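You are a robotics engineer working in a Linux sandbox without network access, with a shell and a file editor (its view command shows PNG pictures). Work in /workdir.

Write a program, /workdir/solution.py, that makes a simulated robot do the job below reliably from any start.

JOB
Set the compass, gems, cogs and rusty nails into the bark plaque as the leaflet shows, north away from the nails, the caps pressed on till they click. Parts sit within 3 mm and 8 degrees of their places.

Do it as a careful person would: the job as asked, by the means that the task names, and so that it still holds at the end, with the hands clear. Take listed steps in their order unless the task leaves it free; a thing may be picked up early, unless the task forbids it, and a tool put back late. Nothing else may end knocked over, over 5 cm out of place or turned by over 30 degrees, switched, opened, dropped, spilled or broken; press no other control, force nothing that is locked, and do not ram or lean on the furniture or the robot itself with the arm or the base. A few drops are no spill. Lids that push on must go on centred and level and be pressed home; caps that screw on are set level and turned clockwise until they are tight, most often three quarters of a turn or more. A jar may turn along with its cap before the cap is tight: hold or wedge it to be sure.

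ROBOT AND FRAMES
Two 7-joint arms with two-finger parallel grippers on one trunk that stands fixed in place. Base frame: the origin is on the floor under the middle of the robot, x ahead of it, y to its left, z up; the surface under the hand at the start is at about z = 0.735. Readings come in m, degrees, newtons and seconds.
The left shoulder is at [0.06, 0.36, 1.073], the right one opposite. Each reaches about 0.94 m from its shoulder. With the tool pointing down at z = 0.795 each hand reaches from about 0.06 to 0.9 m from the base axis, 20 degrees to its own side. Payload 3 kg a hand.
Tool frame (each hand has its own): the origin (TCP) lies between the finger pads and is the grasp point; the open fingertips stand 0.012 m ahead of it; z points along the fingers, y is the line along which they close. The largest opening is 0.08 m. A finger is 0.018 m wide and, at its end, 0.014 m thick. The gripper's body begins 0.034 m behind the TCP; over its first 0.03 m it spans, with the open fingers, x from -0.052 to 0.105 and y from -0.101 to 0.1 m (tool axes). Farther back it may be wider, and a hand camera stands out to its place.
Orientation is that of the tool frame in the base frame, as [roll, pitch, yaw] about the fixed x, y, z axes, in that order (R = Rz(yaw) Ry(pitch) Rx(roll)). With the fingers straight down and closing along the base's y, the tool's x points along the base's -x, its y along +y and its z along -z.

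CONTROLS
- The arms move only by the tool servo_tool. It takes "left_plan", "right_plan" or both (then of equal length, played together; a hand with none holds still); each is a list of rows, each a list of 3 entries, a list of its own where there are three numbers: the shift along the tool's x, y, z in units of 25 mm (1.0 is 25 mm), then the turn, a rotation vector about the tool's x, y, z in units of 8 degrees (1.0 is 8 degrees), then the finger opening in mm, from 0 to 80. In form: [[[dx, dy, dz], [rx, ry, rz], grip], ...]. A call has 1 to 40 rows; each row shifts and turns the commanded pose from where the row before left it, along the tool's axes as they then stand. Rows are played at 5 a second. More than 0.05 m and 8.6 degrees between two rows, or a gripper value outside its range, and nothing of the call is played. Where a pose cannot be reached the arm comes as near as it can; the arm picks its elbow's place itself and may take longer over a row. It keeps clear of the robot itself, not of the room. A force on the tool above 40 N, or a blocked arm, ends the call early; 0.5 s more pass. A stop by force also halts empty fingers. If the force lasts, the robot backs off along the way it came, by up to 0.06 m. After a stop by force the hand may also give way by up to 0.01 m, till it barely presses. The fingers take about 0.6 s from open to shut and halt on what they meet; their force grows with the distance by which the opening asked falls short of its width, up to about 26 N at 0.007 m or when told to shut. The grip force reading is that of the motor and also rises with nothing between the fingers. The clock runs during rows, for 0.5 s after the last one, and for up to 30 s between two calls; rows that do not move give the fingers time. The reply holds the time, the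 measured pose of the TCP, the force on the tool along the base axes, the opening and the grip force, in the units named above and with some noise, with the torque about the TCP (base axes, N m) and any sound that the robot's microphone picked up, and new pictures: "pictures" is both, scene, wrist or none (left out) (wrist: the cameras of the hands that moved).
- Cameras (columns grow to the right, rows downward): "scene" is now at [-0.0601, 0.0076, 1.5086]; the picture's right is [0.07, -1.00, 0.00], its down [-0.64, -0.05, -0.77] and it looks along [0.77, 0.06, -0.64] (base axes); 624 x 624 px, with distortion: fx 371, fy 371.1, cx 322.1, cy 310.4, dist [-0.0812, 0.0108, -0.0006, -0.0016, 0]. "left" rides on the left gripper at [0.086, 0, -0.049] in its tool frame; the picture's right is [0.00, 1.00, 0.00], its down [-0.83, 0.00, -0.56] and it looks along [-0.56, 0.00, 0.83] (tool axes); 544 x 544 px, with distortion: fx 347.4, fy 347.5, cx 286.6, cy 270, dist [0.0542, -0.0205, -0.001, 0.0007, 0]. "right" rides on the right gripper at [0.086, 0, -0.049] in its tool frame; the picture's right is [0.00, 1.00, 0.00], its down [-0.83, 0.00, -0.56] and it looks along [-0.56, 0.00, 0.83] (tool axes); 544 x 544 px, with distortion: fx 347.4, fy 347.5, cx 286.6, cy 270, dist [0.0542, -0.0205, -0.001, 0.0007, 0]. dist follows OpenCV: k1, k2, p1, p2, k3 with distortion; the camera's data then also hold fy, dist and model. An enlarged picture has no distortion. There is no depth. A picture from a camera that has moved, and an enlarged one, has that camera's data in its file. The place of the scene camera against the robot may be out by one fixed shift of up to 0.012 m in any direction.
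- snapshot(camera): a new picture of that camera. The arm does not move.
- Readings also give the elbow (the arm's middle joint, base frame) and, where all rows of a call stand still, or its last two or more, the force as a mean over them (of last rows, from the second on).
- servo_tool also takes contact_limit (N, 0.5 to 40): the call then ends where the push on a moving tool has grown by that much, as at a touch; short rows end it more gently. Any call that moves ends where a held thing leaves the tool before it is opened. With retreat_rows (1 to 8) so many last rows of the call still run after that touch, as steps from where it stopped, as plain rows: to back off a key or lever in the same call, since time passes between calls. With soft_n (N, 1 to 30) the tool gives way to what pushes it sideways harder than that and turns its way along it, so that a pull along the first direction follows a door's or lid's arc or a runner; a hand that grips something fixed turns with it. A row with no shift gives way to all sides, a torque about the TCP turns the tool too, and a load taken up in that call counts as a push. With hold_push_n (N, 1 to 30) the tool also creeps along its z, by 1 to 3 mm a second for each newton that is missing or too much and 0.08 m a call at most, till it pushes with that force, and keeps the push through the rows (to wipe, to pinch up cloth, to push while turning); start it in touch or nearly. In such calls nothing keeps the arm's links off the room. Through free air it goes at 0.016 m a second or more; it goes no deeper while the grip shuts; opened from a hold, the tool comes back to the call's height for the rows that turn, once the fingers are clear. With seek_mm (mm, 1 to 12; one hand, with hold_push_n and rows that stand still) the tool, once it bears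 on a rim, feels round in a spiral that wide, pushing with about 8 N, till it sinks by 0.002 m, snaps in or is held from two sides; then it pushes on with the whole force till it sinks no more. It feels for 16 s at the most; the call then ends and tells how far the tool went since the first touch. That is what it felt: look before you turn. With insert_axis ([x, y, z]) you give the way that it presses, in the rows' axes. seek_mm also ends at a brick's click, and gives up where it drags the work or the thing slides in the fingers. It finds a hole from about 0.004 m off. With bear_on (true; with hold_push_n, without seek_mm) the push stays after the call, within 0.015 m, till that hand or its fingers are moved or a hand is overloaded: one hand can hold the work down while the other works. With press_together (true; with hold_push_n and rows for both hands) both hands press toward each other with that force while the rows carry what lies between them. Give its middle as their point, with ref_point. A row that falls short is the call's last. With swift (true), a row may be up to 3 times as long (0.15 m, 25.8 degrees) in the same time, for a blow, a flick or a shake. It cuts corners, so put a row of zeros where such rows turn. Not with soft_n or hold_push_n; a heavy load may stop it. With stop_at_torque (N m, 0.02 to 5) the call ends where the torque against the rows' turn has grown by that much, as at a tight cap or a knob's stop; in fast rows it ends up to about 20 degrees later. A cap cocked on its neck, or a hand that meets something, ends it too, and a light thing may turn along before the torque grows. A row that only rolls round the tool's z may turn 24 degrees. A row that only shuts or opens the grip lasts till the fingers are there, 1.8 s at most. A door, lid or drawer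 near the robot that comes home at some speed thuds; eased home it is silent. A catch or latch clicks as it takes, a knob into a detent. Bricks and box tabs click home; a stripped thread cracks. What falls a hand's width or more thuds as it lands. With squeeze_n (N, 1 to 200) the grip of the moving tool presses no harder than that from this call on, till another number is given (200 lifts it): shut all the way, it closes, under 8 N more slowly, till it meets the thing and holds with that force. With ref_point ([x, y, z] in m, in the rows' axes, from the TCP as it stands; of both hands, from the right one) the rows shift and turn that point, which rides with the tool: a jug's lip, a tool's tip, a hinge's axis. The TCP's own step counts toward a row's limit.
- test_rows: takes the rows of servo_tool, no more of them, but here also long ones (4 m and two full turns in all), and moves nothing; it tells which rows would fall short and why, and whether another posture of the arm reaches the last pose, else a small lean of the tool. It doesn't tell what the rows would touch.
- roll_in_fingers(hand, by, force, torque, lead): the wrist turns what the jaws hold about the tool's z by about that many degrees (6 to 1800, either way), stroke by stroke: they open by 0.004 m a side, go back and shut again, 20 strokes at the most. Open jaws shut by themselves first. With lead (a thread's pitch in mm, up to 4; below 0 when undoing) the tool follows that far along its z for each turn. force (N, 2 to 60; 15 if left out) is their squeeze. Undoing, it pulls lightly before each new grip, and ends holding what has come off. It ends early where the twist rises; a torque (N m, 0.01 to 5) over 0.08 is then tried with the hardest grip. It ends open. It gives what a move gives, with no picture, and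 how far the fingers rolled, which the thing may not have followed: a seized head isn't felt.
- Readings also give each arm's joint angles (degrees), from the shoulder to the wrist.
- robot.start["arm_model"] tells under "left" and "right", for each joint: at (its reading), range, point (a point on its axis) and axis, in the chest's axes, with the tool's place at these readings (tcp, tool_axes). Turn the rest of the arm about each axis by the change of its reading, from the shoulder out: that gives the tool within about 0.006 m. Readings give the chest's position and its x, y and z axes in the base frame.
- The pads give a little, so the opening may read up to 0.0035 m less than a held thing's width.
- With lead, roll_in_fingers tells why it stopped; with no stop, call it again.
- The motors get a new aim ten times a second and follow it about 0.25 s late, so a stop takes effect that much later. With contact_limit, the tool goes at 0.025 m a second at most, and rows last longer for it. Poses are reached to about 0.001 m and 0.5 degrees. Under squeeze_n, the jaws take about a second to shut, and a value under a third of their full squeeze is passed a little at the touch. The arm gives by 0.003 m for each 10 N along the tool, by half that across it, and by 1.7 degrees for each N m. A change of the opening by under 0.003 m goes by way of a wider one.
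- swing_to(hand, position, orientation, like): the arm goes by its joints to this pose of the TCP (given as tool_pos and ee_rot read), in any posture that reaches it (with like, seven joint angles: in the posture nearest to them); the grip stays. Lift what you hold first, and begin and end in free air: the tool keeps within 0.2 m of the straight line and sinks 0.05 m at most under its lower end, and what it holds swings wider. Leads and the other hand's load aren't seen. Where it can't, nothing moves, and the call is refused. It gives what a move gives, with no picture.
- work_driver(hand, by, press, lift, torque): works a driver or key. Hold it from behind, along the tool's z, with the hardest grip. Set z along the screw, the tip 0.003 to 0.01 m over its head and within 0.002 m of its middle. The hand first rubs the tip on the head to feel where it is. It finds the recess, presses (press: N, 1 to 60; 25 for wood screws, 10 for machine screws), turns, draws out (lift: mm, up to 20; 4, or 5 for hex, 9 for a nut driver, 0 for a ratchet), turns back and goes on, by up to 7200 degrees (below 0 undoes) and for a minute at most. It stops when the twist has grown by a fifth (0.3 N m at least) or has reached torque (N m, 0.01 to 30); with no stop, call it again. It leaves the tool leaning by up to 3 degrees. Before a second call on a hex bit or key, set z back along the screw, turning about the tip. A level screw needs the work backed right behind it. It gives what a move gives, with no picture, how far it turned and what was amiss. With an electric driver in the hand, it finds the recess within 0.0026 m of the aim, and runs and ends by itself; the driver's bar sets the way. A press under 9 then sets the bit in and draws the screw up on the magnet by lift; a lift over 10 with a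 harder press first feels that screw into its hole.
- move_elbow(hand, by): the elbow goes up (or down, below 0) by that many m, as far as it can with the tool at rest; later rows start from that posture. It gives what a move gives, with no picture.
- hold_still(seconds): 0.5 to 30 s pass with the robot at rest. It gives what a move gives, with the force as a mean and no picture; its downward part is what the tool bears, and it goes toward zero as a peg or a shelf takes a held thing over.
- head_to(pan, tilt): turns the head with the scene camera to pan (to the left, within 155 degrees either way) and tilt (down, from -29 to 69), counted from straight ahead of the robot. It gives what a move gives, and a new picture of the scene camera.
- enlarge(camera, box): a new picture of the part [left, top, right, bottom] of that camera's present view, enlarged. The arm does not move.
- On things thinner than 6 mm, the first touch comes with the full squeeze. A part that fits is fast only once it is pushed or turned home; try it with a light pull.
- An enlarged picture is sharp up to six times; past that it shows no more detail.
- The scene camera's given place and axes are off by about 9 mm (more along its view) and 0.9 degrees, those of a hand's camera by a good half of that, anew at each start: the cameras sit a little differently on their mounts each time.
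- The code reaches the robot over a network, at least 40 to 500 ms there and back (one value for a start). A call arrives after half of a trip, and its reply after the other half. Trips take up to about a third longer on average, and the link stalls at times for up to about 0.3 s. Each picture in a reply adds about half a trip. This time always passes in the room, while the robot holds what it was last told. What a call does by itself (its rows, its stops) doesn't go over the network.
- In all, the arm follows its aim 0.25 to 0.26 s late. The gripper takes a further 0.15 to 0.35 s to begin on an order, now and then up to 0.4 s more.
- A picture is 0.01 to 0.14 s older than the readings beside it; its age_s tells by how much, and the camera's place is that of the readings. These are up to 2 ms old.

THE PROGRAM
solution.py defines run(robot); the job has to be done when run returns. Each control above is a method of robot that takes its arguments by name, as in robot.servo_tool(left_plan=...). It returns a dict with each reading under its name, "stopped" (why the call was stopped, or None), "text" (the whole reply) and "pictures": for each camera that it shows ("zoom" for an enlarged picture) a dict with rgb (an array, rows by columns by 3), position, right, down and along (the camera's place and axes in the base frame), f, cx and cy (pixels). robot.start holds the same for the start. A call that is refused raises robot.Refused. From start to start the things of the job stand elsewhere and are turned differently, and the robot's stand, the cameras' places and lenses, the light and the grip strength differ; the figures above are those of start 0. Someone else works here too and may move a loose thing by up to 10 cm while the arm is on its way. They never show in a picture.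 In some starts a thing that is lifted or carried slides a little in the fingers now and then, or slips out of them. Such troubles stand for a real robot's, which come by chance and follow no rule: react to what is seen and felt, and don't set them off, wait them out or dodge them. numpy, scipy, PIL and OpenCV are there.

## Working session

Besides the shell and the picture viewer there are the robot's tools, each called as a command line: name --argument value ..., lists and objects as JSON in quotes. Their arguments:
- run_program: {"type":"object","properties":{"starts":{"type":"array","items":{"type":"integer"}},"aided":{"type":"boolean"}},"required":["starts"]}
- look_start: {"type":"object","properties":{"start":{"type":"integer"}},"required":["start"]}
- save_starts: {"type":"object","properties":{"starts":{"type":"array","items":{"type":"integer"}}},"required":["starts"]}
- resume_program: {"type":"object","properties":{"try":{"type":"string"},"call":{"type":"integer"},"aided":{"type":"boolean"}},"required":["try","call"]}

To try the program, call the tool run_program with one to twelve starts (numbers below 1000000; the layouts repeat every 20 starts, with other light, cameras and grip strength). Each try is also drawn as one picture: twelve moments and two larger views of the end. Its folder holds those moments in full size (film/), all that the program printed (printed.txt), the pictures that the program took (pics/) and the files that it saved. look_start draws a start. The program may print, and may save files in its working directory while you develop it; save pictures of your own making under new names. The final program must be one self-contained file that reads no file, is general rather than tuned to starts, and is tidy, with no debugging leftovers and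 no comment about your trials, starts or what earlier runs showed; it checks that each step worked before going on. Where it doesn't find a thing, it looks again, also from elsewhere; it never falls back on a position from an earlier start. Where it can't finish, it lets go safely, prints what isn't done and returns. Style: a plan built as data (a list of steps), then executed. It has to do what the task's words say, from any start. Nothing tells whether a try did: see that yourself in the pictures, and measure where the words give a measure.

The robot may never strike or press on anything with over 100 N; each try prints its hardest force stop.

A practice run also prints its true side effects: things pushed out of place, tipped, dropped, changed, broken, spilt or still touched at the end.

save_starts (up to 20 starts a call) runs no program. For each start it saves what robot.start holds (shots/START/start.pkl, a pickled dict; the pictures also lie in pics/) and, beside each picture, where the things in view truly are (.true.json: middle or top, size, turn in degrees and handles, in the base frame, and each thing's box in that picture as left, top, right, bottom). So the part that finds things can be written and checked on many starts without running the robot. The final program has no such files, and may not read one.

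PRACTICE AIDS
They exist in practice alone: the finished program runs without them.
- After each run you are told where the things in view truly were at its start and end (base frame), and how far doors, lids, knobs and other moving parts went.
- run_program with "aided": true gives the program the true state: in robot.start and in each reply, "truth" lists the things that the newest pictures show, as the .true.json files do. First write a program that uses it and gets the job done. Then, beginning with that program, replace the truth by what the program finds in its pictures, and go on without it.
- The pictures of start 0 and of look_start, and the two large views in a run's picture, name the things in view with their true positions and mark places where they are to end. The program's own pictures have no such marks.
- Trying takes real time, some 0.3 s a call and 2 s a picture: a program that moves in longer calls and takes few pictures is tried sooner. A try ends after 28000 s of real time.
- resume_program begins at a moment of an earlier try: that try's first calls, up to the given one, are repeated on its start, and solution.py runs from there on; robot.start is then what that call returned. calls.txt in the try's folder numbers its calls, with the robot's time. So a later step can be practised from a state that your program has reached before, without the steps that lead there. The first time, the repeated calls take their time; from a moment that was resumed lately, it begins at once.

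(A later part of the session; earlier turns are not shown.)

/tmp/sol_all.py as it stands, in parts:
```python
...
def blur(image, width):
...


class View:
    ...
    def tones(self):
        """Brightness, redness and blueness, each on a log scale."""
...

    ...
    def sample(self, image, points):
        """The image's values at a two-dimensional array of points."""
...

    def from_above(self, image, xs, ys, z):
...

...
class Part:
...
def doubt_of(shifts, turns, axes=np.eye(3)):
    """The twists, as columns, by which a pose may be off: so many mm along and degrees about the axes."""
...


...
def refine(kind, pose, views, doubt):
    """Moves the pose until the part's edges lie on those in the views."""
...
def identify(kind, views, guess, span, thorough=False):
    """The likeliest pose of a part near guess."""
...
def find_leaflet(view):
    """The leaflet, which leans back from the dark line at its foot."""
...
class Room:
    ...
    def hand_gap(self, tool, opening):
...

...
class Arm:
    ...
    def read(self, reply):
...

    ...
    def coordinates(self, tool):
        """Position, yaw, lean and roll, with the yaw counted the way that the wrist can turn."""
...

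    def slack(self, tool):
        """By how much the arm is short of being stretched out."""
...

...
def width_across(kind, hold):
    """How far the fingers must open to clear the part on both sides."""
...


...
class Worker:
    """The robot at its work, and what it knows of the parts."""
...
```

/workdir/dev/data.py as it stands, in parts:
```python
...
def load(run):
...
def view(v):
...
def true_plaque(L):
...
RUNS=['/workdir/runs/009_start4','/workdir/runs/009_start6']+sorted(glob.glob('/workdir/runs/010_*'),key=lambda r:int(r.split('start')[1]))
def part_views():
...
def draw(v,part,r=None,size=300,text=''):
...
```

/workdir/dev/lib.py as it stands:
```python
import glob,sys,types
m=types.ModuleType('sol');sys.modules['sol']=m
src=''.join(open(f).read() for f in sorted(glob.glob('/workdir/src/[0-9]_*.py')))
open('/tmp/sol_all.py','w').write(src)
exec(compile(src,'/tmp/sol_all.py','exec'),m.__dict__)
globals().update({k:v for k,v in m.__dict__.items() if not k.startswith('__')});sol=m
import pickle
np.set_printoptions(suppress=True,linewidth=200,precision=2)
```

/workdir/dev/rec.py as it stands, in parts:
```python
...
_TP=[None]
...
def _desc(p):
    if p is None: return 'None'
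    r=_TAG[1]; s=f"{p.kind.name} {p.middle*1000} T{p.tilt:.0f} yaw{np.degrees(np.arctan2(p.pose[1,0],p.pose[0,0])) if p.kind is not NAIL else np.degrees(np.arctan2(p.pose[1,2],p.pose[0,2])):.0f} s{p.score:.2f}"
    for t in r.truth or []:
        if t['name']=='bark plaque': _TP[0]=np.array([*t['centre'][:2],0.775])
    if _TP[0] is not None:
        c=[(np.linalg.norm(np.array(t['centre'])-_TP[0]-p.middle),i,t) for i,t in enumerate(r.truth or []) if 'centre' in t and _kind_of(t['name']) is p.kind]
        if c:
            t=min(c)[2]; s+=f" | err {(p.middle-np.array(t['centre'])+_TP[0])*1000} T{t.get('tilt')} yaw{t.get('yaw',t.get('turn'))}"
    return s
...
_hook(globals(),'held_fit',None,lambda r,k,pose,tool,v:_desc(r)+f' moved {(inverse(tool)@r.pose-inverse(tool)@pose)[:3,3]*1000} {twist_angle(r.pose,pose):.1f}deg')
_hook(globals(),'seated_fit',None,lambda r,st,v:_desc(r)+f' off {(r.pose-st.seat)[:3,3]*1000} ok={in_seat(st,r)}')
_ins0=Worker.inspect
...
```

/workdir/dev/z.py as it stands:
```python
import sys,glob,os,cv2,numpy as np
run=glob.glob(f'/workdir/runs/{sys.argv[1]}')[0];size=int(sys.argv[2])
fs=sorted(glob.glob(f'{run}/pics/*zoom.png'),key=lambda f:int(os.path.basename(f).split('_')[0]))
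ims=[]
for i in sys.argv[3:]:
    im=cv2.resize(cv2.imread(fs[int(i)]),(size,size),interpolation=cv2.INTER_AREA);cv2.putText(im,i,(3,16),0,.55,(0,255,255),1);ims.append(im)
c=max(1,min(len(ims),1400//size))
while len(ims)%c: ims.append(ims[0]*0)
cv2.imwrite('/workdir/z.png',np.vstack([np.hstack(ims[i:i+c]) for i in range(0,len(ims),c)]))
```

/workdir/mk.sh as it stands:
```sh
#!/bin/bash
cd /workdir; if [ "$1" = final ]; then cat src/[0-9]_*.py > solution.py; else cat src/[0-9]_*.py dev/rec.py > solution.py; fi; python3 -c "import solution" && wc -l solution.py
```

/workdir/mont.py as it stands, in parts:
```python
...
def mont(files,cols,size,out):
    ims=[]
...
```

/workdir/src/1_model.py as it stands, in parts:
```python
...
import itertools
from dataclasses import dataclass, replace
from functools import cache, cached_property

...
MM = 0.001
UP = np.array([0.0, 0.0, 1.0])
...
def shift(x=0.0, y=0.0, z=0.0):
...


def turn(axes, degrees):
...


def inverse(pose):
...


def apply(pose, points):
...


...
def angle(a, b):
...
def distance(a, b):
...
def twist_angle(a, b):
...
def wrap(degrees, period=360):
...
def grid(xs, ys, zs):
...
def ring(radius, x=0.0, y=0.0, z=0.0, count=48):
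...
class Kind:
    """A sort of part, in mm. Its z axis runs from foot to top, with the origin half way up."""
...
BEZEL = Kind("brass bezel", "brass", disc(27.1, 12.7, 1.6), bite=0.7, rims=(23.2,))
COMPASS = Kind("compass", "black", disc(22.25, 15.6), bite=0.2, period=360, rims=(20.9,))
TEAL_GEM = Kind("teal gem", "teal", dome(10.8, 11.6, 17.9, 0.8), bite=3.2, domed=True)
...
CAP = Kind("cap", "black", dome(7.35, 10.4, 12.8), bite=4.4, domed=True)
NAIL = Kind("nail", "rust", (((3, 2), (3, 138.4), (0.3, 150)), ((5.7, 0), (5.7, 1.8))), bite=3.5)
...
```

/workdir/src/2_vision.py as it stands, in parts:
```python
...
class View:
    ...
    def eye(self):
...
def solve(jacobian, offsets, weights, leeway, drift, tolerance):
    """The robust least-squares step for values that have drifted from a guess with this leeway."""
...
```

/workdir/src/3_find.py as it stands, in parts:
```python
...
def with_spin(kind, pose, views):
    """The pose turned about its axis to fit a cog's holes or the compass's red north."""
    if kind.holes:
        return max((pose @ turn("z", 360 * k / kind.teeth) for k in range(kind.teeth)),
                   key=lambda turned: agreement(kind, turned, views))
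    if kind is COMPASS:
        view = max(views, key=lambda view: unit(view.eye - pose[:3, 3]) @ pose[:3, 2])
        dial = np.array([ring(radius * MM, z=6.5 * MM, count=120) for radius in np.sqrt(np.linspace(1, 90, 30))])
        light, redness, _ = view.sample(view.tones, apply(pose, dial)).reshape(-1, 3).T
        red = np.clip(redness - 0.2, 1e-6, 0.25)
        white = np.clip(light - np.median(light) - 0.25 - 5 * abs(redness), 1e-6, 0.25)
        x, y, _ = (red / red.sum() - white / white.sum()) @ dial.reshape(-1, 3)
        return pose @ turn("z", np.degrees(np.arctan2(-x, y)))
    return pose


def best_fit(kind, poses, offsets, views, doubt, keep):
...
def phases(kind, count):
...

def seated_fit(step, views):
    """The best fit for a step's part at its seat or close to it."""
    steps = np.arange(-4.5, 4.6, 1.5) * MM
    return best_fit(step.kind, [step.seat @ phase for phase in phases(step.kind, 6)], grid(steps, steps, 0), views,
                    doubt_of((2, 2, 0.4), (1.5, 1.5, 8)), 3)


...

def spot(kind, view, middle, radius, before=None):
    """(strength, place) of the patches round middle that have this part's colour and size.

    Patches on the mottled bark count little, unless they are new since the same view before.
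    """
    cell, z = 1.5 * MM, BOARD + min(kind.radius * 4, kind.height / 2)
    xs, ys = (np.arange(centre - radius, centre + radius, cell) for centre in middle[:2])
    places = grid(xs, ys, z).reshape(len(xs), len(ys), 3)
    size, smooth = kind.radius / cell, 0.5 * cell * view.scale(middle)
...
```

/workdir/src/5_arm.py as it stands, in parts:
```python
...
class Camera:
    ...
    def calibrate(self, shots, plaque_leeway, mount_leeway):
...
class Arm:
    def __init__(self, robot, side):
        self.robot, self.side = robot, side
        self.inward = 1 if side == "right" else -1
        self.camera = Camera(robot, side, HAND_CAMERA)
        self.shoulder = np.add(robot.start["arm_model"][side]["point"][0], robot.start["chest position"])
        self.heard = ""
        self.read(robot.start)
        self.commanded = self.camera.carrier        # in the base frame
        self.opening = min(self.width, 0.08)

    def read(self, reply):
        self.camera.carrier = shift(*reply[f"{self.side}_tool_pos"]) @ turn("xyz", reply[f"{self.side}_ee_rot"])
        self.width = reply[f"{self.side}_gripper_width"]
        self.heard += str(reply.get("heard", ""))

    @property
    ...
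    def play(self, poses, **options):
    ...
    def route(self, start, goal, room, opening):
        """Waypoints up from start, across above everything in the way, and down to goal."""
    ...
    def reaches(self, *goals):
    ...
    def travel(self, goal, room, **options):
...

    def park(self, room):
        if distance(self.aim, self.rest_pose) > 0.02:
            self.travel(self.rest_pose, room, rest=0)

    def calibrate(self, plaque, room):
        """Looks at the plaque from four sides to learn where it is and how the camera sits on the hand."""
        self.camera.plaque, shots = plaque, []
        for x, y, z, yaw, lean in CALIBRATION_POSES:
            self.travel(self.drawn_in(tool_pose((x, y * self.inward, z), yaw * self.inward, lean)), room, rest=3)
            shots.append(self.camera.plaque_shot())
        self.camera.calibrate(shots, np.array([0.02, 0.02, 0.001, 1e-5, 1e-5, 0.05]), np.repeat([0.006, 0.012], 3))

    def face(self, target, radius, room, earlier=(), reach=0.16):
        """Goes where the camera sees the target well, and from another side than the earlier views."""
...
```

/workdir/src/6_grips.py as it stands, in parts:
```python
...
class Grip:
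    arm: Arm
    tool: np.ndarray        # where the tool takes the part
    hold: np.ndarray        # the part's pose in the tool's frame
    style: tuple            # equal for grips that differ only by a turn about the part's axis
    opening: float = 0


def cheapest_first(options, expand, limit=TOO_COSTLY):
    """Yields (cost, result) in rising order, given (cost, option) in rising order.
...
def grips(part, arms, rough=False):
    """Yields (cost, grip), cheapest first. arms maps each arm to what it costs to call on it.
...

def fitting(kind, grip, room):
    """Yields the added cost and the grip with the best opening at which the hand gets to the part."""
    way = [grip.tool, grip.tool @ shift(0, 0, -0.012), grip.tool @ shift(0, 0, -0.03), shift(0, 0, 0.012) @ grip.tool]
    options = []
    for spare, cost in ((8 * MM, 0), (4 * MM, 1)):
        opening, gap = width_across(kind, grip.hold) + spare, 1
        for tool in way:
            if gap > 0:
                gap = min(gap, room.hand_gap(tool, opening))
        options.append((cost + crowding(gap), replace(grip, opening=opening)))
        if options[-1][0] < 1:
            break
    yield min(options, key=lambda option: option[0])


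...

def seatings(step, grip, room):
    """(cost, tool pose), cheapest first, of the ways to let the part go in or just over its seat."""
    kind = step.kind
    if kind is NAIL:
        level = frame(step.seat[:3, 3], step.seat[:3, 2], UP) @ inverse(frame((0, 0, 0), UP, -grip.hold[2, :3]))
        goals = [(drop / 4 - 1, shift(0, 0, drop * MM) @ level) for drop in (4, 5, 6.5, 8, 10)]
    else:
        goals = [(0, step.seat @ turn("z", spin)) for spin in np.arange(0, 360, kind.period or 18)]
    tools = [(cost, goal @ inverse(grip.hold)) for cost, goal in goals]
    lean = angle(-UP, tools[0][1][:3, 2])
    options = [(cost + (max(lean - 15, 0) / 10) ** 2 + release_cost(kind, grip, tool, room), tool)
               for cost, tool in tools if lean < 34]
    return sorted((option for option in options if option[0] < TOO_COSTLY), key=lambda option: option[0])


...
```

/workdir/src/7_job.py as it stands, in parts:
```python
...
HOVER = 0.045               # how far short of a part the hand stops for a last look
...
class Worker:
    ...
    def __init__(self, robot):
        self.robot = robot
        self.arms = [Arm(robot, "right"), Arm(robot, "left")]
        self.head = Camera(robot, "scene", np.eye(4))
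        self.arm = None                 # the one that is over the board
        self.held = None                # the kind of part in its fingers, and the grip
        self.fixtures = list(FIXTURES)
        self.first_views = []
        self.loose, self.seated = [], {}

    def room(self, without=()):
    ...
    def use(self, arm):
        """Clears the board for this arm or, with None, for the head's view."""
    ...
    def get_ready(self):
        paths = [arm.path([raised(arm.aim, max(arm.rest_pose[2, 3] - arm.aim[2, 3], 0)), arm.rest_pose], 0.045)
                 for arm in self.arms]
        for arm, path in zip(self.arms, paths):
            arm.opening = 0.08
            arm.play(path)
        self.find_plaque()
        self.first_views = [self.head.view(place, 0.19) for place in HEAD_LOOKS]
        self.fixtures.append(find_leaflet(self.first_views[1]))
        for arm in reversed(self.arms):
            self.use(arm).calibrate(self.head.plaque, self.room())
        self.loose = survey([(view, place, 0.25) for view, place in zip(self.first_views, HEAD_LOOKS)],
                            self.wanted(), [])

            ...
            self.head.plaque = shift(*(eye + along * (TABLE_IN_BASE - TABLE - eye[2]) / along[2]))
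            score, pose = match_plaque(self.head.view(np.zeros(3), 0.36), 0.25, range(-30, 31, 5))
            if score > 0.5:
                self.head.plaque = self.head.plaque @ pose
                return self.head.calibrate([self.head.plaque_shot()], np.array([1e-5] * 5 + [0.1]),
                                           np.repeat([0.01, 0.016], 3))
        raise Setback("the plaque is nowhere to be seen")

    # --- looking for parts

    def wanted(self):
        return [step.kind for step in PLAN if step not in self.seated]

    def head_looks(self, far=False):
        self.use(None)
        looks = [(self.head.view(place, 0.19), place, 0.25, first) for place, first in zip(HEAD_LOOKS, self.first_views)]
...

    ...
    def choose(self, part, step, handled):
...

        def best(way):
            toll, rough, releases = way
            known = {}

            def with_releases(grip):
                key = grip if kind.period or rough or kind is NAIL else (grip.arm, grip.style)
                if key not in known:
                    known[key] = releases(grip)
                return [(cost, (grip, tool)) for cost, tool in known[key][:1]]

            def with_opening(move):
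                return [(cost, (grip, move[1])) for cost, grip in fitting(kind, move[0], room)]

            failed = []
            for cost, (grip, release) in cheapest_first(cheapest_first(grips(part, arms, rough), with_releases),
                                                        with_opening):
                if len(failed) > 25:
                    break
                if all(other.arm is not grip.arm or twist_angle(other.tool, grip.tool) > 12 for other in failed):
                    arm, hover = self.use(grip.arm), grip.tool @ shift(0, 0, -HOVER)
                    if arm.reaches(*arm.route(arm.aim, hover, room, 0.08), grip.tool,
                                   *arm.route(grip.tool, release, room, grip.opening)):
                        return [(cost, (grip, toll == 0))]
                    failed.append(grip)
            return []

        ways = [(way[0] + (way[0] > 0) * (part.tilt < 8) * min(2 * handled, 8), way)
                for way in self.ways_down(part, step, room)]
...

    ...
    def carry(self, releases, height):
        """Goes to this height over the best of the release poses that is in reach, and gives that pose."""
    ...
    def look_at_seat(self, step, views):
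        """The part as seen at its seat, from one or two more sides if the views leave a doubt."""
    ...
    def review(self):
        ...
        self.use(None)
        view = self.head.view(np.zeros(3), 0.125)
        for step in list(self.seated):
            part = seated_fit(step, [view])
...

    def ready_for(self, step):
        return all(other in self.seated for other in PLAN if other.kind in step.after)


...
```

View /workdir/z.png

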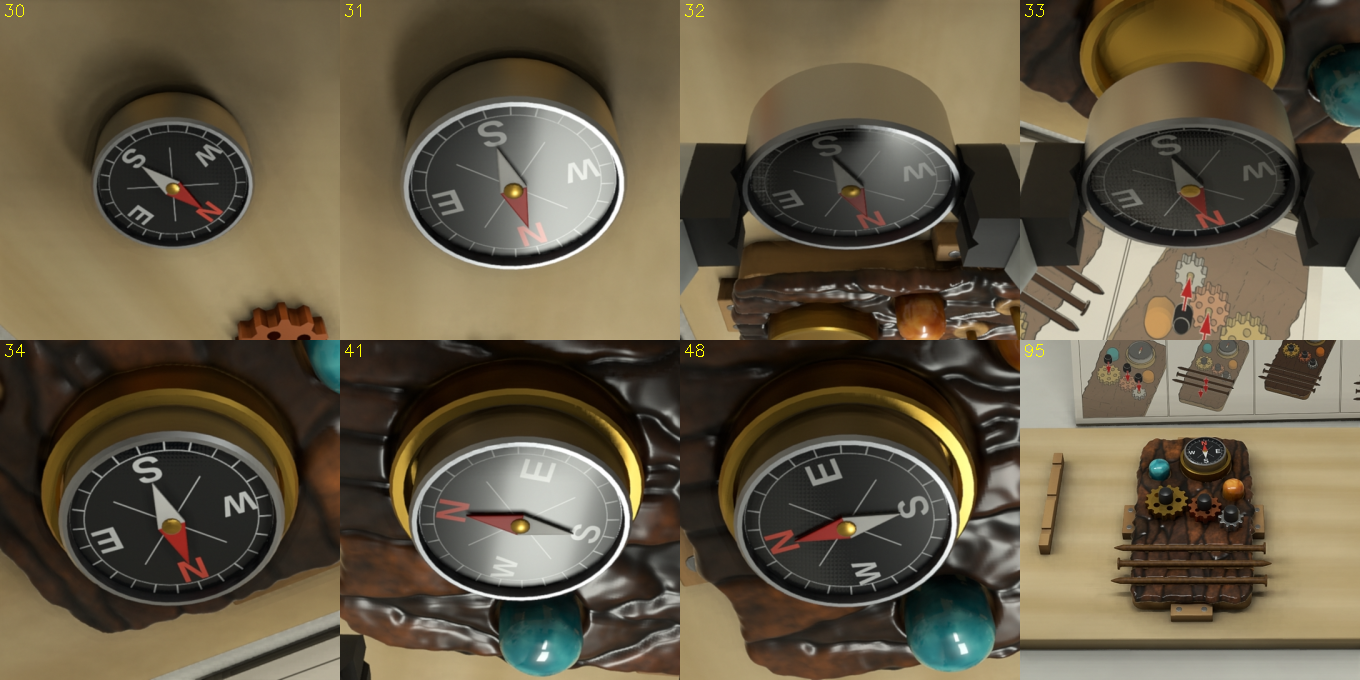

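```bash
cd /workdir/dev && cat > tspin.py <<'E'
from data import *
S=[]
for r in RUNS+['/workdir/runs/011_start5']:
    L=load(r);tp=true_plaque(L)
    for v in L['views']:
        if v['cam']=='scene': continue
        for t in v['truth'] or []:
            if t['name']=='large compass' and t['tilt']<3 and np.linalg.norm(np.array(t['centre'])-tp-v['middle'])<.006:
                V=view(v);pose=shift(*(np.array(t['centre'])-tp))@turn('z',t['yaw'])
                pose=refine(COMPASS,pose,[V],doubt_of((4,4,.4),(.7,.7,.001)))
                S.append((r[-6:],v['i'],V,pose))
print(len(S))
for z in (4,4.5,5,5.5,6,6.5):
  for r0,pw in ((3.5,0),(3.5,1),(8,0),(12,0)):
    E=[]
    for r,i,V,pose in S:
        dial=np.array([ring(radius*MM,z=z*MM,count=180) for radius in np.linspace(r0,18.5,30)])
        light,red,blue=V.sample(V.tones,apply(pose,dial)).reshape(-1,3).T
        w=np.clip(red-.15+np.minimum(blue+.3,0),0,.2)*np.linalg.norm(dial.reshape(-1,3)[:,:2],axis=1)**pw
        x,y,_=w@dial.reshape(-1,3);E.append(np.degrees(np.arctan2(-x,y)))
    E=np.array(E);print(z,r0,pw,'mean %.2f sd %.2f max %.1f'%(E.mean(),E.std(),abs(E).max()))
E
python3 tspin.py
```

```text
31
4 3.5 0 mean 5.63 sd 13.33 max 29.5
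4 3.5 1 mean 4.33 sd 10.30 max 25.1
4 8 0 mean 3.16 sd 8.20 max 19.4
4 12 0 mean 2.37 sd 6.00 max 12.7
4.5 3.5 0 mean 4.56 sd 10.96 max 23.7
4.5 3.5 1 mean 3.40 sd 8.22 max 19.8
4.5 8 0 mean 2.28 sd 6.15 max 13.8
4.5 12 0 mean 1.74 sd 4.61 max 9.7
5 3.5 0 mean 3.40 sd 8.54 max 17.5
5 3.5 1 mean 2.42 sd 6.14 max 14.1
5 8 0 mean 1.48 sd 4.29 max 9.1
5 12 0 mean 1.11 sd 3.26 max 6.4
5.5 3.5 0 mean 2.18 sd 6.09 max 12.9
5.5 3.5 1 mean 1.43 sd 4.08 max 8.7
5.5 8 0 mean 0.73 sd 2.61 max 6.4
5.5 12 0 mean 0.50 sd 2.03 max 5.7
6 3.5 0 mean 0.76 sd 3.46 max 9.3
6 3.5 1 mean 0.36 sd 2.14 max 6.2
6 8 0 mean -0.02 sd 1.39 max 5.2
6 12 0 mean -0.12 sd 1.40 max 5.3
6.5 3.5 0 mean -0.92 sd 2.91 max 7.2
6.5 3.5 1 mean -0.82 sd 2.28 max 5.8
6.5 8 0 mean -0.77 sd 1.89 max 4.4
6.5 12 0 mean -0.75 sd 2.13 max 4.8
```

```bash
cd /workdir/dev && python3 - <<'E'
s=open('tspin.py').read()
s=s[:s.index('for z in')]+'''
ims=[];out=[]
for r,i,V,pose in S:
    dial=np.array([ring(radius*MM,z=6.2*MM,count=360) for radius in np.linspace(8,18.5,30)])
    light,red,blue=V.sample(V.tones,apply(pose,dial)).reshape(-1,3).T
    w=np.clip(red-.15+np.minimum(blue+.3,0),0,.2)
    x,y,_=w@dial.reshape(-1,3);e=np.degrees(np.arctan2(-x,y))
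    xs=np.arange(-23,23,.2)*MM
    im=np.uint8(np.clip(V.sample(V.rgb,apply(pose,grid(xs,xs,6.2*MM).reshape(len(xs),-1,3)))*1.3,0,255))[...,::-1].copy()
    el=90-angle(V.eye-pose[:3,3],UP)
    cv2.line(im,(0,115),(230,115),(0,255,0),1);cv2.putText(im,f'{r} {i} e{e:.1f} el{el:.0f}',(3,12),0,.45,(0,255,255),1);ims.append((abs(e),im));out.append(round(e,1))
print(np.array(out))
mont([im for _,im in sorted(ims,key=lambda a:-a[0])[:12]],6,230,'/workdir/z.png')
'''
open('tspin.py','w').write(s)
E
python3 tspin.py
```

```text
31
[ 0.5 -0.3 -0.7  0.3 -0.9  0.  -0.1  1.3  1.1  0.1 -0.3  1.   0.4 -3.2  0.5  0.6 -0.2 -0.4 -0.6 -0.7  1.6 -1.6 -1.3  2.4 -0.2 -0.  -4.9 -0.8 -1.7 -1.1 -0.7]
```

View /workdir/z.png

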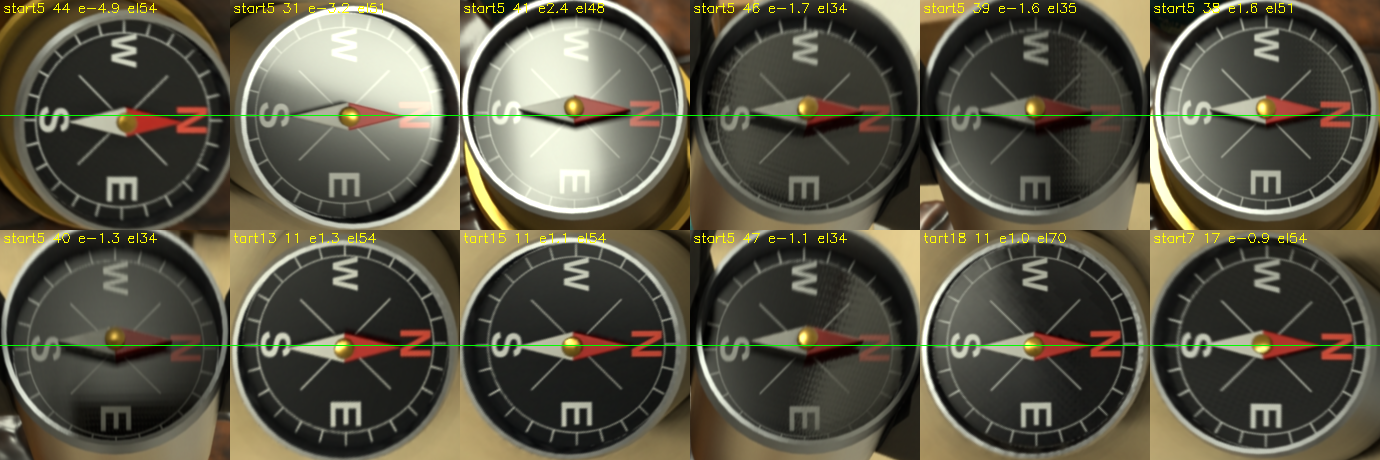

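```bash
cd /workdir/dev && python3 - <<'E'
s=open('tspin.py').read()
s=s[:s.index('ims=[]')]+'''
for z in (6,6.2):
 for r0 in (8,10,12):
  for th,top in ((10,20),(15,30),(8,12)):
    out=[]
    for r,i,V,pose in S:
        if (r,i)==('start5',44): continue
        dial=np.array([ring(radius*MM,z=z*MM,count=180) for radius in np.linspace(r0,18.5,20)])
        R,G,B=V.sample(V.rgb,apply(pose,dial)).reshape(-1,3).T
        w=np.clip(R-G-abs(G-B)-th,0,top)
        x,y,_=w@dial.reshape(-1,3);out.append(np.degrees(np.arctan2(-x,y)))
    E=np.array(out);print(z,r0,th,top,'mean %.2f sd %.2f max %.1f'%(E.mean(),E.std(),abs(E).max()))
'''
open('tspin.py','w').write(s)
E
python3 tspin.py
cat > tdrift.py <<'E'
from data import *
def plaque_drift(before, now, cell=0.5 * MM):
    xs, ys = np.arange(-0.112, 0.112, cell), np.arange(-0.058, 0.058, cell)
    flat = [view.from_above(view.tones[..., 0], xs, ys, 0) for view in (before, now)]
    old, new = (np.uint8(np.clip(128 + 200 * (blur(image, 1.5) - blur(image, 8)), 0, 255)) for image in flat)
    cv2.imwrite('/workdir/z.png',np.hstack([old,new]))
    marks = cv2.goodFeaturesToTrack(old, 300, 0.01, 8)
    moved, _, error = cv2.calcOpticalFlowPyrLK(old, new, marks, None, maxLevel=1)
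    print(np.percentile(error,(10,25,50,75,90)))
    kept = error[:, 0] < 10
    motion, agreeing = cv2.estimateAffinePartial2D(*(m[kept, 0, ::-1] * cell + (xs[0], ys[0]) for m in (marks, moved)), ransacReprojThreshold=0.3 * MM)
    print(len(marks),kept.sum(),agreeing.sum(),motion[:,2]*1000,motion[0,0],np.degrees(motion[1,0]))
L=load('/workdir/runs/011_start5');vs=[v for v in L['views'] if v['cam']=='scene']
print([(v['i'],v['by'][-2:]) for v in vs])
for v in vs[:2]: v.update({k:vs[-1][k] for k in ('plaque','mount','gain')})
plaque_drift(view(vs[1]),view(vs[3]));plaque_drift(view(vs[1]),view(vs[-1]))
print([t for t in vs[-1]['truth'] if 'plaque' in t['name']])
E
python3 tdrift.py
```

```text
31
6 8 10 20 mean 0.45 sd 1.30 max 4.1
6 8 15 30 mean 0.57 sd 1.68 max 6.7
6 8 8 12 mean 0.38 sd 1.05 max 3.3
6 10 10 20 mean 0.11 sd 0.97 max 3.3
6 10 15 30 mean 0.14 sd 1.28 max 4.5
6 10 8 12 mean 0.12 sd 0.80 max 2.4
6 12 10 20 mean 0.14 sd 0.98 max 3.3
6 12 15 30 mean 0.12 sd 1.32 max 5.3
6 12 8 12 mean 0.15 sd 0.83 max 2.5
6.2 8 10 20 mean 0.10 sd 1.00 max 2.7
6.2 8 15 30 mean 0.22 sd 1.28 max 4.5
6.2 8 8 12 mean 0.06 sd 0.84 max 2.4
6.2 10 10 20 mean -0.18 sd 1.09 max 3.2
6.2 10 15 30 mean -0.17 sd 1.28 max 4.5
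6.2 10 8 12 mean -0.16 sd 0.99 max 1.9
6.2 12 10 20 mean -0.15 sd 1.24 max 3.1
6.2 12 15 30 mean -0.12 sd 1.45 max 5.1
6.2 12 8 12 mean -0.14 sd 1.17 max 2.4
[(0, ['find_plaque', 'view']), (1, ['find_plaque', 'plaque_shot']), (2, ['get_ready', 'view']), (3, ['get_ready', 'view']), (4, ['get_ready', 'view']), (95, ['review', 'view'])]
[1.38 1.68 2.38 3.46 4.78]
300 299 286 [-0.14 -0.16] 1.0007342524636493 -0.003574288469035006
[ 5.59 16.41 22.4  28.91 40.16]
300 49 32 [-0.13 -0.16] 1.000070895123458 -0.12982505591869234
[]
```

```bash
cd /workdir && head -4 runs/011_start5/trace.txt | cut -c1-200; python3 - <<'E'
import re
def sub(f,a,b,n=1):
    s=open(f).read(); assert s.count(a)>=1,(f,a); open(f,'w').write(s.replace(a,b) if n==0 else s.replace(a,b,n))
f='src/2_vision.py'
sub(f,'''    "teal":''','''    "dial": ((2.0, 5.6), (-0.04, 0.04), (-0.15, 0.05)),
    "teal":''')
open(f,'a').write('''

def plaque_drift(before, now, cell=0.5 * MM):
    """How the plaque has slid between its cleats since the same view before; None if it is hidden."""
    xs, ys = np.arange(-0.112, 0.112, cell), np.arange(-0.058, 0.058, cell)
    flat = [view.from_above(view.tones[..., 0], xs, ys, 0) for view in (before, now)]
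    old, new = (np.uint8(np.clip(128 + 200 * (blur(image, 1.5) - blur(image, 8)), 0, 255)) for image in flat)
    marks = cv2.goodFeaturesToTrack(old, 400, 0.01, 7)
    moved, found, error = cv2.calcOpticalFlowPyrLK(old, new, marks, None, winSize=(17, 17), maxLevel=1)
    kept = (found[:, 0] > 0) & (error[:, 0] < 10)
    if kept.sum() < 20:
        return None
    start, end = (points[kept, 0, ::-1] * cell + (xs[0], ys[0]) for points in (marks, moved))
    slide = np.median(end - start, axis=0)
    rows = np.column_stack([np.tile(np.eye(2), (len(start), 1)), (start[:, ::-1] * (-1, 1)).ravel()])
    x, y, spin = solve(rows, (end - start - slide).ravel(), np.ones(len(rows)), np.array([MM, MM, 0.01]),
                       np.zeros(3), 0.3 * MM)
    return shift(*(slide + (x, y))) @ turn("z", np.degrees(spin))
''')
sub('src/1_model.py','COMPASS = Kind("compass", "black"','COMPASS = Kind("compass", "dial"')
f='src/3_find.py'
s=open(f).read()
a=s.index('        dial = np.array([ring(radius');b=s.index('        return pose @ turn("z", np.degrees(np.arctan2(-x, y)))')
s=s[:a]+'''        dial = np.array([ring(radius * MM, z=6.1 * MM, count=180) for radius in np.linspace(10, 18.5, 20)])
        red, green, blue = view.sample(view.rgb, apply(pose, dial)).reshape(-1, 3).T
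        x, y, _ = np.clip(red - green - abs(green - blue) - 8, 0, 12) @ dial.reshape(-1, 3)
'''+s[b:]
a=s.index('def seated_fit');b=s.index('def spot(')
s=s[:a]+'''def seated_fit(kind, seat, views):
    """The best fit for a part at its seat or close to it."""
    steps = np.arange(-4.5, 4.6, 1.5) * MM
    return best_fit(kind, [seat @ phase for phase in phases(kind, 6)], grid(steps, steps, 0), views,
                    doubt_of((2, 2, 0.4), (1.5, 1.5, 8)), 3)


def in_seat(part, seat, slack=1.0):
    """Whether the part is well within what the job allows."""
    miss, period = inverse(seat) @ part.pose, part.kind.period
    spin = wrap(np.degrees(np.arctan2(miss[1, 0], miss[0, 0])), period) if period else 0
    return distance(seat, part.pose) < 2 * MM * slack and max(angle(miss[:3, 2], UP), abs(spin)) < 5 * slack


'''+s[b:]
open(f,'w').write(s)
f='src/6_grips.py'
sub(f,'''def seatings(step, grip, room):
    """(cost, tool pose), cheapest first, of the ways to let the part go in or just over its seat."""
    kind = step.kind
''','''def seatings(kind, seat, grip, room):
    """(cost, tool pose), cheapest first, of the ways to let the part go in or just over its seat."""
''')
sub(f,'step.seat','seat',0)
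E
grep -n "step.seat\|in_seat\|seated_fit\|seatings" src/7_job.py
```

```text
   . 2.7 r se 6 {} [0.4204, -0.4996, 1.0298] [180.0, 0.2, -159.8] w 0.0798 F [-0.1, -0.1, -0.6] q [-6, -26, -14, 151, -8, 54, -35]
   . 6.3 l se 10 {} [0.4198, 0.4952, 1.0312] [179.9, 0.2, 160.0] w 0.0798 F [-0.9, -0.4, 0.2] q [3, -28, -24, 151, -13, 56, -30]
   . 15.2 l se 13 {} [0.5502, 0.1173, 0.9242] [179.9, -0.1, 180.0] w 0.0798 F [-0.5, 0.5, 0.8] q [24, 12, 3, 127, -1, 41, 27]
   . 18.1 l se 7 {} [0.6004, -0.0344, 0.9046] [-180.0, -10.0, -160.0] w 0.0798 F [0.9, -0.1, 1.2] q [32, 35, 2, 93, 8, 59, 50]
141:        ways = [(0, False, lambda grip: seatings(step, grip, room))] if step else []
297:        kind, place = step.kind, step.seat[:3, 3]
300:                part = seated_fit(step, views)
301:                if part.score > 0.4 and in_seat(step, part) or len(views) >= 3:
314:        tool = self.carry(seatings(step, self.held[1], self.room()), step.entry + 0.02) if direct else None
321:            self.seated[step] = Part(step.kind, step.seat, 1)
326:        part, views = self.find(step.kind, step.seat)
327:        if step.clicks or not in_seat(step, part, 1 + handled / 20):
334:            part = self.look_at_seat(step, [self.arm.camera.view(step.seat[:3, 3], step.kind.size + 0.012)])
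338:            if not in_seat(step, part):
376:            part = seated_fit(step, [view])
377:            if part.score < 0.4 or not in_seat(step, part):
380:                if not covered and (part.score < 0.25 or not in_seat(step, part, 1.3)):
```

```bash
cd /workdir && ls runs runs/002*/pics | head -60; ls *.png
```

```text
runs:
002_start1
003_start1
004_start1
005_start5
006_start5
007_start5
008_start5
009_start15
009_start4
009_start6
010_start0
010_start1
010_start12
010_start13
010_start15
010_start16
010_start17
010_start18
010_start2
010_start7
010_start9
011_start5

runs/002_start1/pics:
000_left.json
000_left.png
000_right.json
000_right.png
000_scene.json
000_scene.png
z.png
```

```bash
cd /workdir && ls runs/003*/pics runs/004*/pics | grep png | head -40; python3 dev/z.py 003_start1 700 0 1
```

```text
000_left.png
000_right.png
000_scene.png
001_zoom.png
002_zoom.png
003_zoom.png
004_zoom.png
005_zoom.png
006_zoom.png
007_zoom.png
008_zoom.png
009_zoom.png
010_zoom.png
000_left.png
000_right.png
000_scene.png
003_zoom.png
006_zoom.png
008_zoom.png
011_zoom.png
013_zoom.png
014_scene.png
015_zoom.png
017_zoom.png
020_zoom.png
022_zoom.png
025_zoom.png
027_zoom.png
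030_zoom.png
032_zoom.png
035_zoom.png
037_zoom.png
040_zoom.png
042_zoom.png
046_zoom.png
049_zoom.png
051_zoom.png
054_zoom.png
056_zoom.png
059_zoom.png
```

View /workdir/z.png

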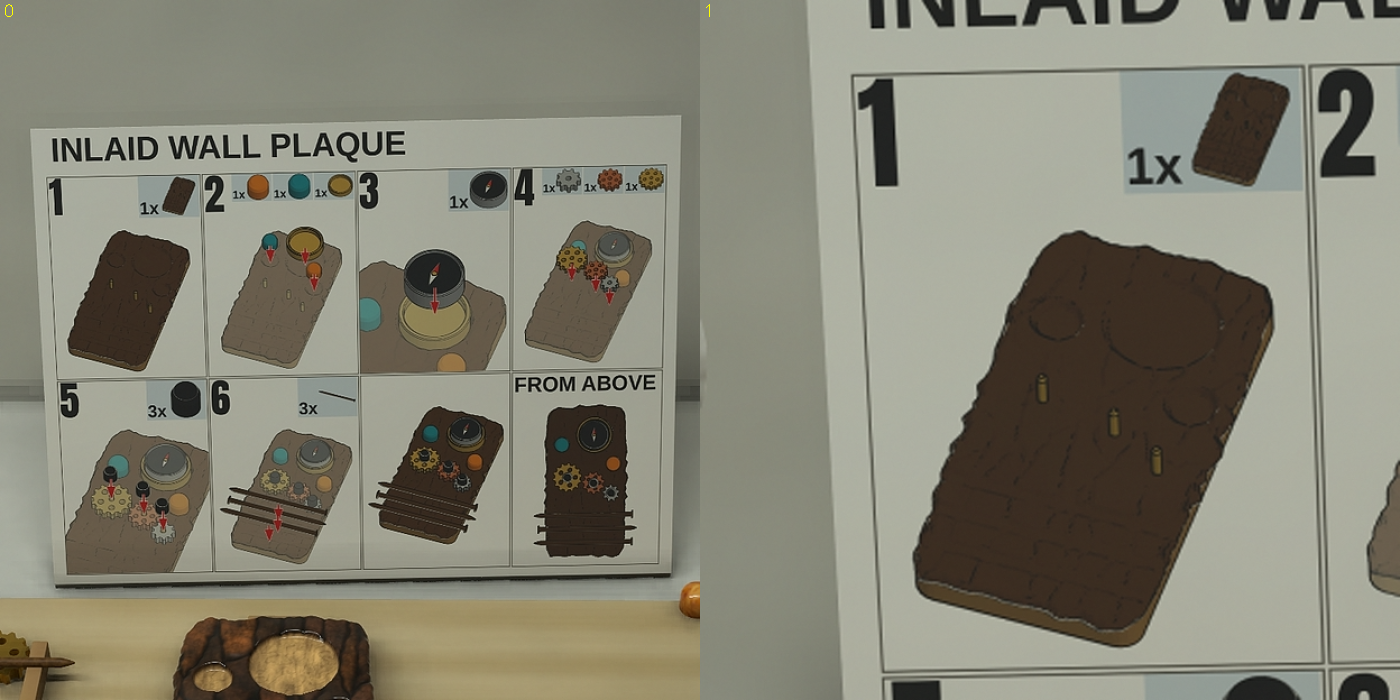

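```bash
cd /workdir && cat > dev/ed.py <<'E'
def sub(f,a,b,n=1):
    f='/workdir/'+f;s=open(f).read(); assert s.count(a)>=1,(f,a); assert n==0 or s.count(a)==1,('many',f,a); open(f,'w').write(s.replace(a,b))
def between(f,a,b,new):
    f='/workdir/'+f;s=open(f).read(); i=s.index(a); j=s.index(b,i) if b else len(s); open(f,'w').write(s[:i]+new+s[j:])
E
cd dev && python3 - <<'E'
from ed import *
f='src/5_arm.py'
sub(f,'''        self.heard = ""
        self.read''','''        self.heard, self.rest_joints = "", None
        self.read''')
sub(f,'''        self.width = reply[f"{self.side}_gripper_width"]
''','''        self.width = reply[f"{self.side}_gripper_width"]
        self.joints = np.array(reply[f"{self.side}_joint angles"])
''')
between(f,'    def park(','    def calibrate(self, plaque, room)','''    def park(self, room):
        """Goes out of the way, and back to its first posture there if the elbow has wandered."""
        if distance(self.aim, self.rest_pose) > 0.02:
            self.travel(self.rest_pose, room, rest=0)
        if abs(self.joints - self.rest_joints).max() > 25:
            rest = self.camera.plaque @ self.rest_pose
            angles = Rotation.from_matrix(rest[:3, :3]).as_euler("xyz", degrees=True)
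            with suppress(self.robot.Refused):
                self.read(self.robot.swing_to(hand=self.side, position=rest[:3, 3].tolist(),
                                              orientation=angles.tolist(), like=self.rest_joints.tolist()))
                self.commanded = self.camera.carrier

''')
sub('src/1_model.py','from dataclasses','from contextlib import suppress\nfrom dataclasses')
f='src/6_grips.py'
sub(f,'''    opening: float = 0
''','''    opening: float = 0
    release: np.ndarray = None  # where the tool lets go
''')
f='src/7_job.py'
sub(f,'''            arm.play(path)
''','''            arm.play(path)
            arm.rest_joints = arm.joints
''')
sub(f,'''        self.first_views = []
''','''        self.first_views, self.bare_plaque = [], None
        self.drift = np.eye(4)          # of the plaque between its cleats
''')
sub(f,'''        self.fixtures.append(find_leaflet''','''        self.bare_plaque = self.plaque_view()
        self.fixtures.append(find_leaflet''')
sub(f,'''    # --- looking for parts
''','''    def plaque_view(self):
        return self.head.view(np.zeros(3), 0.125)

    def track_plaque(self):
        view = self.plaque_view()
        if (drift := plaque_drift(self.bare_plaque, view)) is not None:
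            self.drift = drift
        return view

    def seat(self, step):
        return self.drift @ step.seat

    # --- looking for parts
''')
sub(f,'seatings(step, grip, room)','seatings(kind, self.seat(step), grip, room)')
between(f,'        def best(way):','        ways = [(way[0]','''        def best(way):
            toll, rough, releases = way
            known, failed = {}, []

            def with_release(grip):
                key = grip if kind.period or rough or kind is NAIL else (grip.arm, grip.style)
                if key not in known:
                    known[key] = releases(grip)
                return [(cost, replace(grip, release=tool)) for cost, tool in known[key][:1]]

            options = grips(part, arms, rough)
            for test in (with_release, partial(fitting, kind, room))[::-1 if toll else 1]:
                options = cheapest_first(options, test)
            for cost, grip in options:
                if len(failed) > 25:
                    break
                if all(other.arm is not grip.arm or twist_angle(other.tool, grip.tool) > 12 for other in failed):
                    arm, hover = self.use(grip.arm), grip.tool @ shift(0, 0, -HOVER)
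                    if arm.reaches(*arm.route(arm.aim, hover, room, 0.08), grip.tool,
                                   *arm.route(grip.tool, grip.release, room, grip.opening)):
                        return [(cost, (grip, toll == 0))]
                    failed.append(grip)
            return []

''')
sub('src/6_grips.py','def fitting(kind, grip, room)','def fitting(kind, room, grip)')
sub('src/1_model.py','cache, cached_property','cache, cached_property, partial')
sub(f,'''                part = seated_fit(step, views)
                if part.score > 0.4 and in_seat(step, part) or len(views) >= 3:''','''                part = seated_fit(kind, self.seat(step), views)
                if not in_seat(part, self.seat(step)):
                    self.track_plaque()
                if part.score > 0.4 and in_seat(part, self.seat(step)) or len(views) >= 3:''')
sub(f,'''        tool = self.carry(seatings(step, self.held[1], self.room()), step.entry + 0.02) if direct else None
''','''        tool = None
        if direct:
            self.track_plaque()
            tool = self.carry(seatings(part.kind, self.seat(step), self.held[1], self.room()), step.entry + 0.02)
''')
sub(f,'Part(step.kind, step.seat, 1)','Part(step.kind, self.seat(step), 1)')
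sub(f,'in_seat(step, part, 1 + handled / 20)','in_seat(part, self.seat(step), 1 + handled / 20)')
sub(f,'''            if not in_seat(step, part):
                return''','''            if not in_seat(part, self.seat(step)):
                return''')
between(f,'        view = self.head.view(np.zeros(3), 0.125)\n        for step','    def ready_for','''        view = self.track_plaque()
        covered = [kind for step in self.seated for kind in step.after]
        for step in [step for step in self.seated if step.kind not in covered]:
            part = seated_fit(step.kind, self.seat(step), [view])
            if part.score < 0.4 or not in_seat(part, self.seat(step)):
                part = self.look_at_seat(step, [])
                if part.score < 0.25 or not in_seat(part, self.seat(step), 1.3):
                    del self.seated[step]

''')
f='dev/rec.py'
sub(f,"lambda r,st,v:_desc(r)+f' off {(r.pose-st.seat)[:3,3]*1000} ok={in_seat(st,r)}')","lambda r,k,st,v:_desc(r)+f' off {(r.pose-st)[:3,3]*1000} ok={in_seat(r,st)}')\n_hook(globals(),'plaque_drift',None,lambda r,*a:None if r is None else f'{r[:2,3]*1000} {np.degrees(r[1,0]):.2f}')")
sub(f,"if t['name']=='bark plaque': _TP","if t['name']=='bark plaque' and _TP[0] is None: _TP")
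E
timeout 550 python3 tplan.py 4 6 12 16
```

```text
== 4 survey 6s 13 []
tea l -55,0 | ora l -53,0 | bra l -86,0 s0,1.2,0 | com l -27,-7 s-7.5,1.2,0 | lar l 3,0 | med r 25,0 s0,1.2,0 | sma r 11,0 | cap(T114) NONE 6s | cap l -93,0 | cap l -41,0 | nai l -90,0 | nai l 90,0 | nai l 91,0
== 6 survey 16s 12 [('nail', np.float64(0.86), 18), ('nail', np.float64(0.82), 19), ('compass', np.float64(0.53), 249)]
tea r 17,0 | ora r 35,0 | bra r 58,0 s0,1.2,0 | com(T41) r* 1,-11 s-52.5,0,0 | lar r 1,0 | med(T43) r 180,43 s0,0,0 | sma r 11,0 | cap(T89) l* 0,-15 s-15,0,-6 7s | cap l -35,0 | cap l -1,0 s0,0,6 | nai l -90,8 s-82.5,2.5,0 | nai l 90,7 s97.5,2.5,0 | nai l 90,0
== 12 survey 5s 13 []
tea r 20,-7 s-7.5,1.2,0 | ora r 52,0 | bra r 58,0 s0,1.2,0 | com r -61,0 s0,1.2,0 | lar r -34,0 | med r 78,0 s0,1.2,0 | sma r 13,0 | cap(T117) r* -5,0 s0,0,3 11s | cap(T53) r 165,46 s-7.5,0,0 | cap r 94,0 | nai l -90,0 | nai l 90,0 | nai l 90,0
== 16 survey 5s 13 []
tea r 90,0 | ora r 39,0 | bra r 60,0 s0,1.2,0 | com r 6,0 s0,1.2,0 | lar r -38,0 | med r -70,0 | sma r 1,0 | cap(T85) r* 179,48 s-37.5,4,-3 12s | cap r 51,0 | cap r 76,0 | nai l -90,0 | nai l 90,0 2s | nai l 90,0
```

```bash
cd /workdir/dev && cat > t4.py <<'E'
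from data import *
class Fake:
    Refused=KeyError
    def __init__(s,n): s.start=pickle.load(open(f'/workdir/shots/{n}/start.pkl','rb'))
    def test_rows(s,**k): return {'text':''}
r=RUNS[0];L=load(r);tp=true_plaque(L);w=Worker(Fake(4))
for a in w.arms: a.camera.plaque=shift(*tp);a.park=lambda room:None
vs=[(view(v),v['middle'],.25) for v in L['views'] if v['tag']=='survey']
lf=find_leaflet(vs[1][0]);w.fixtures.append(lf);print(tp,(lf.pose@shift(-.05,0,-.15))[:3,3]*1000,lf.pose[:3,:3])
p=[p for p in part_views() if p['run']=='4' and p['t']['tilt']>50][0]
V=[view(v) for v in p['vs']];b=identify(p['kind'],V,p['c'],.006,True);print(b.middle*1000,b.pose[:3,2],p['t'])
mont([draw(v,b,.04,400) for v in V],3,400,'/workdir/z.png')
room=w.room()
for rough in (False,True):
    G=list(grips(b,{a:0 for a in w.arms},rough));F=[(c+c2,g2) for c,g in G for c2,g2 in fitting(CAP,room,g) if c2<20]
    print(len(G),len(F))
    for c,g in sorted(F,key=lambda f:f[0])[:6]: print(round(c,1),g.arm.side,g.arm.coordinates(g.tool)[3:],g.style,g.arm.slack(g.tool))
    F=sorted([(room.hand_gap(g.tool,width_across(CAP,g.hold)+.004),c,g) for c,g in G],key=lambda f:-f[0])
    for gap,c,g in F[:6]: print(round(gap*1000,1),round(c,1),g.arm.side,g.arm.coordinates(g.tool)[3:],g.style,g.arm.slack(g.tool))
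E
python3 t4.py
```

```text
[0.67 0.07 0.78] [188.97  -3.3  -40.  ] [[ 0.9   0.02  0.44]
 [-0.02  1.   -0.01]
 [-0.44  0.    0.9 ]]
[182.07 -32.11 -30.88] [-0.42 -0.81 -0.41] {'name': 'black dome cap', 'centre': [0.854, 0.044, 0.743], 'size': [0.015, 0.015, 0.014], 'yaw': 162.0, 'tilt': 118, 'foot_top_z': [0.731, 0.754]}
40 0
-36.2 11.6 left [-119.81   16.94   17.15] (np.float64(-97.5), 2.5, 6) 9.803472379654732e-05
-36.2 11.6 left [ 60.19 -16.94 -17.15] (np.float64(97.5), 2.5, -6) 9.803472379654732e-05
-37.6 10.8 left [-119.81   16.94   17.15] (np.float64(-97.5), 2.5, 3) 0.00018248308895429943
-37.6 10.9 left [ 60.19 -16.94 -17.15] (np.float64(97.5), 2.5, -3) 0.00018248308895429943
-39.0 10.0 left [-119.81   16.94   17.15] (np.float64(-97.5), 2.5, 0) 0.00025597801051713276
-39.0 10.1 left [ 60.19 -16.94 -17.15] (np.float64(97.5), 2.5, 0) 0.00025597801051702174
726 0
-3.4 5.3 left [-171.39   30.      0.  ] (np.float64(30.0), 2.5, 6) 0.01017551530759786
-3.7 6.7 left [-171.39   30.      0.  ] (np.float64(30.0), 4, 6) 0.011098469041916692
-3.8 6.1 left [-189.39   30.      0.  ] (np.float64(30.0), 4, 6) 0.018956101303369777
-4.3 3.7 left [-171.39   30.      0.  ] (np.float64(30.0), 0, 3) 0.010382026764935492
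-4.5 5.0 left [-171.39   30.      0.  ] (np.float64(30.0), 1.2, 6) 0.009374028338016926
-4.7 4.7 left [-189.39   30.      0.  ] (np.float64(30.0), 2.5, 6) 0.017918484974437376
```

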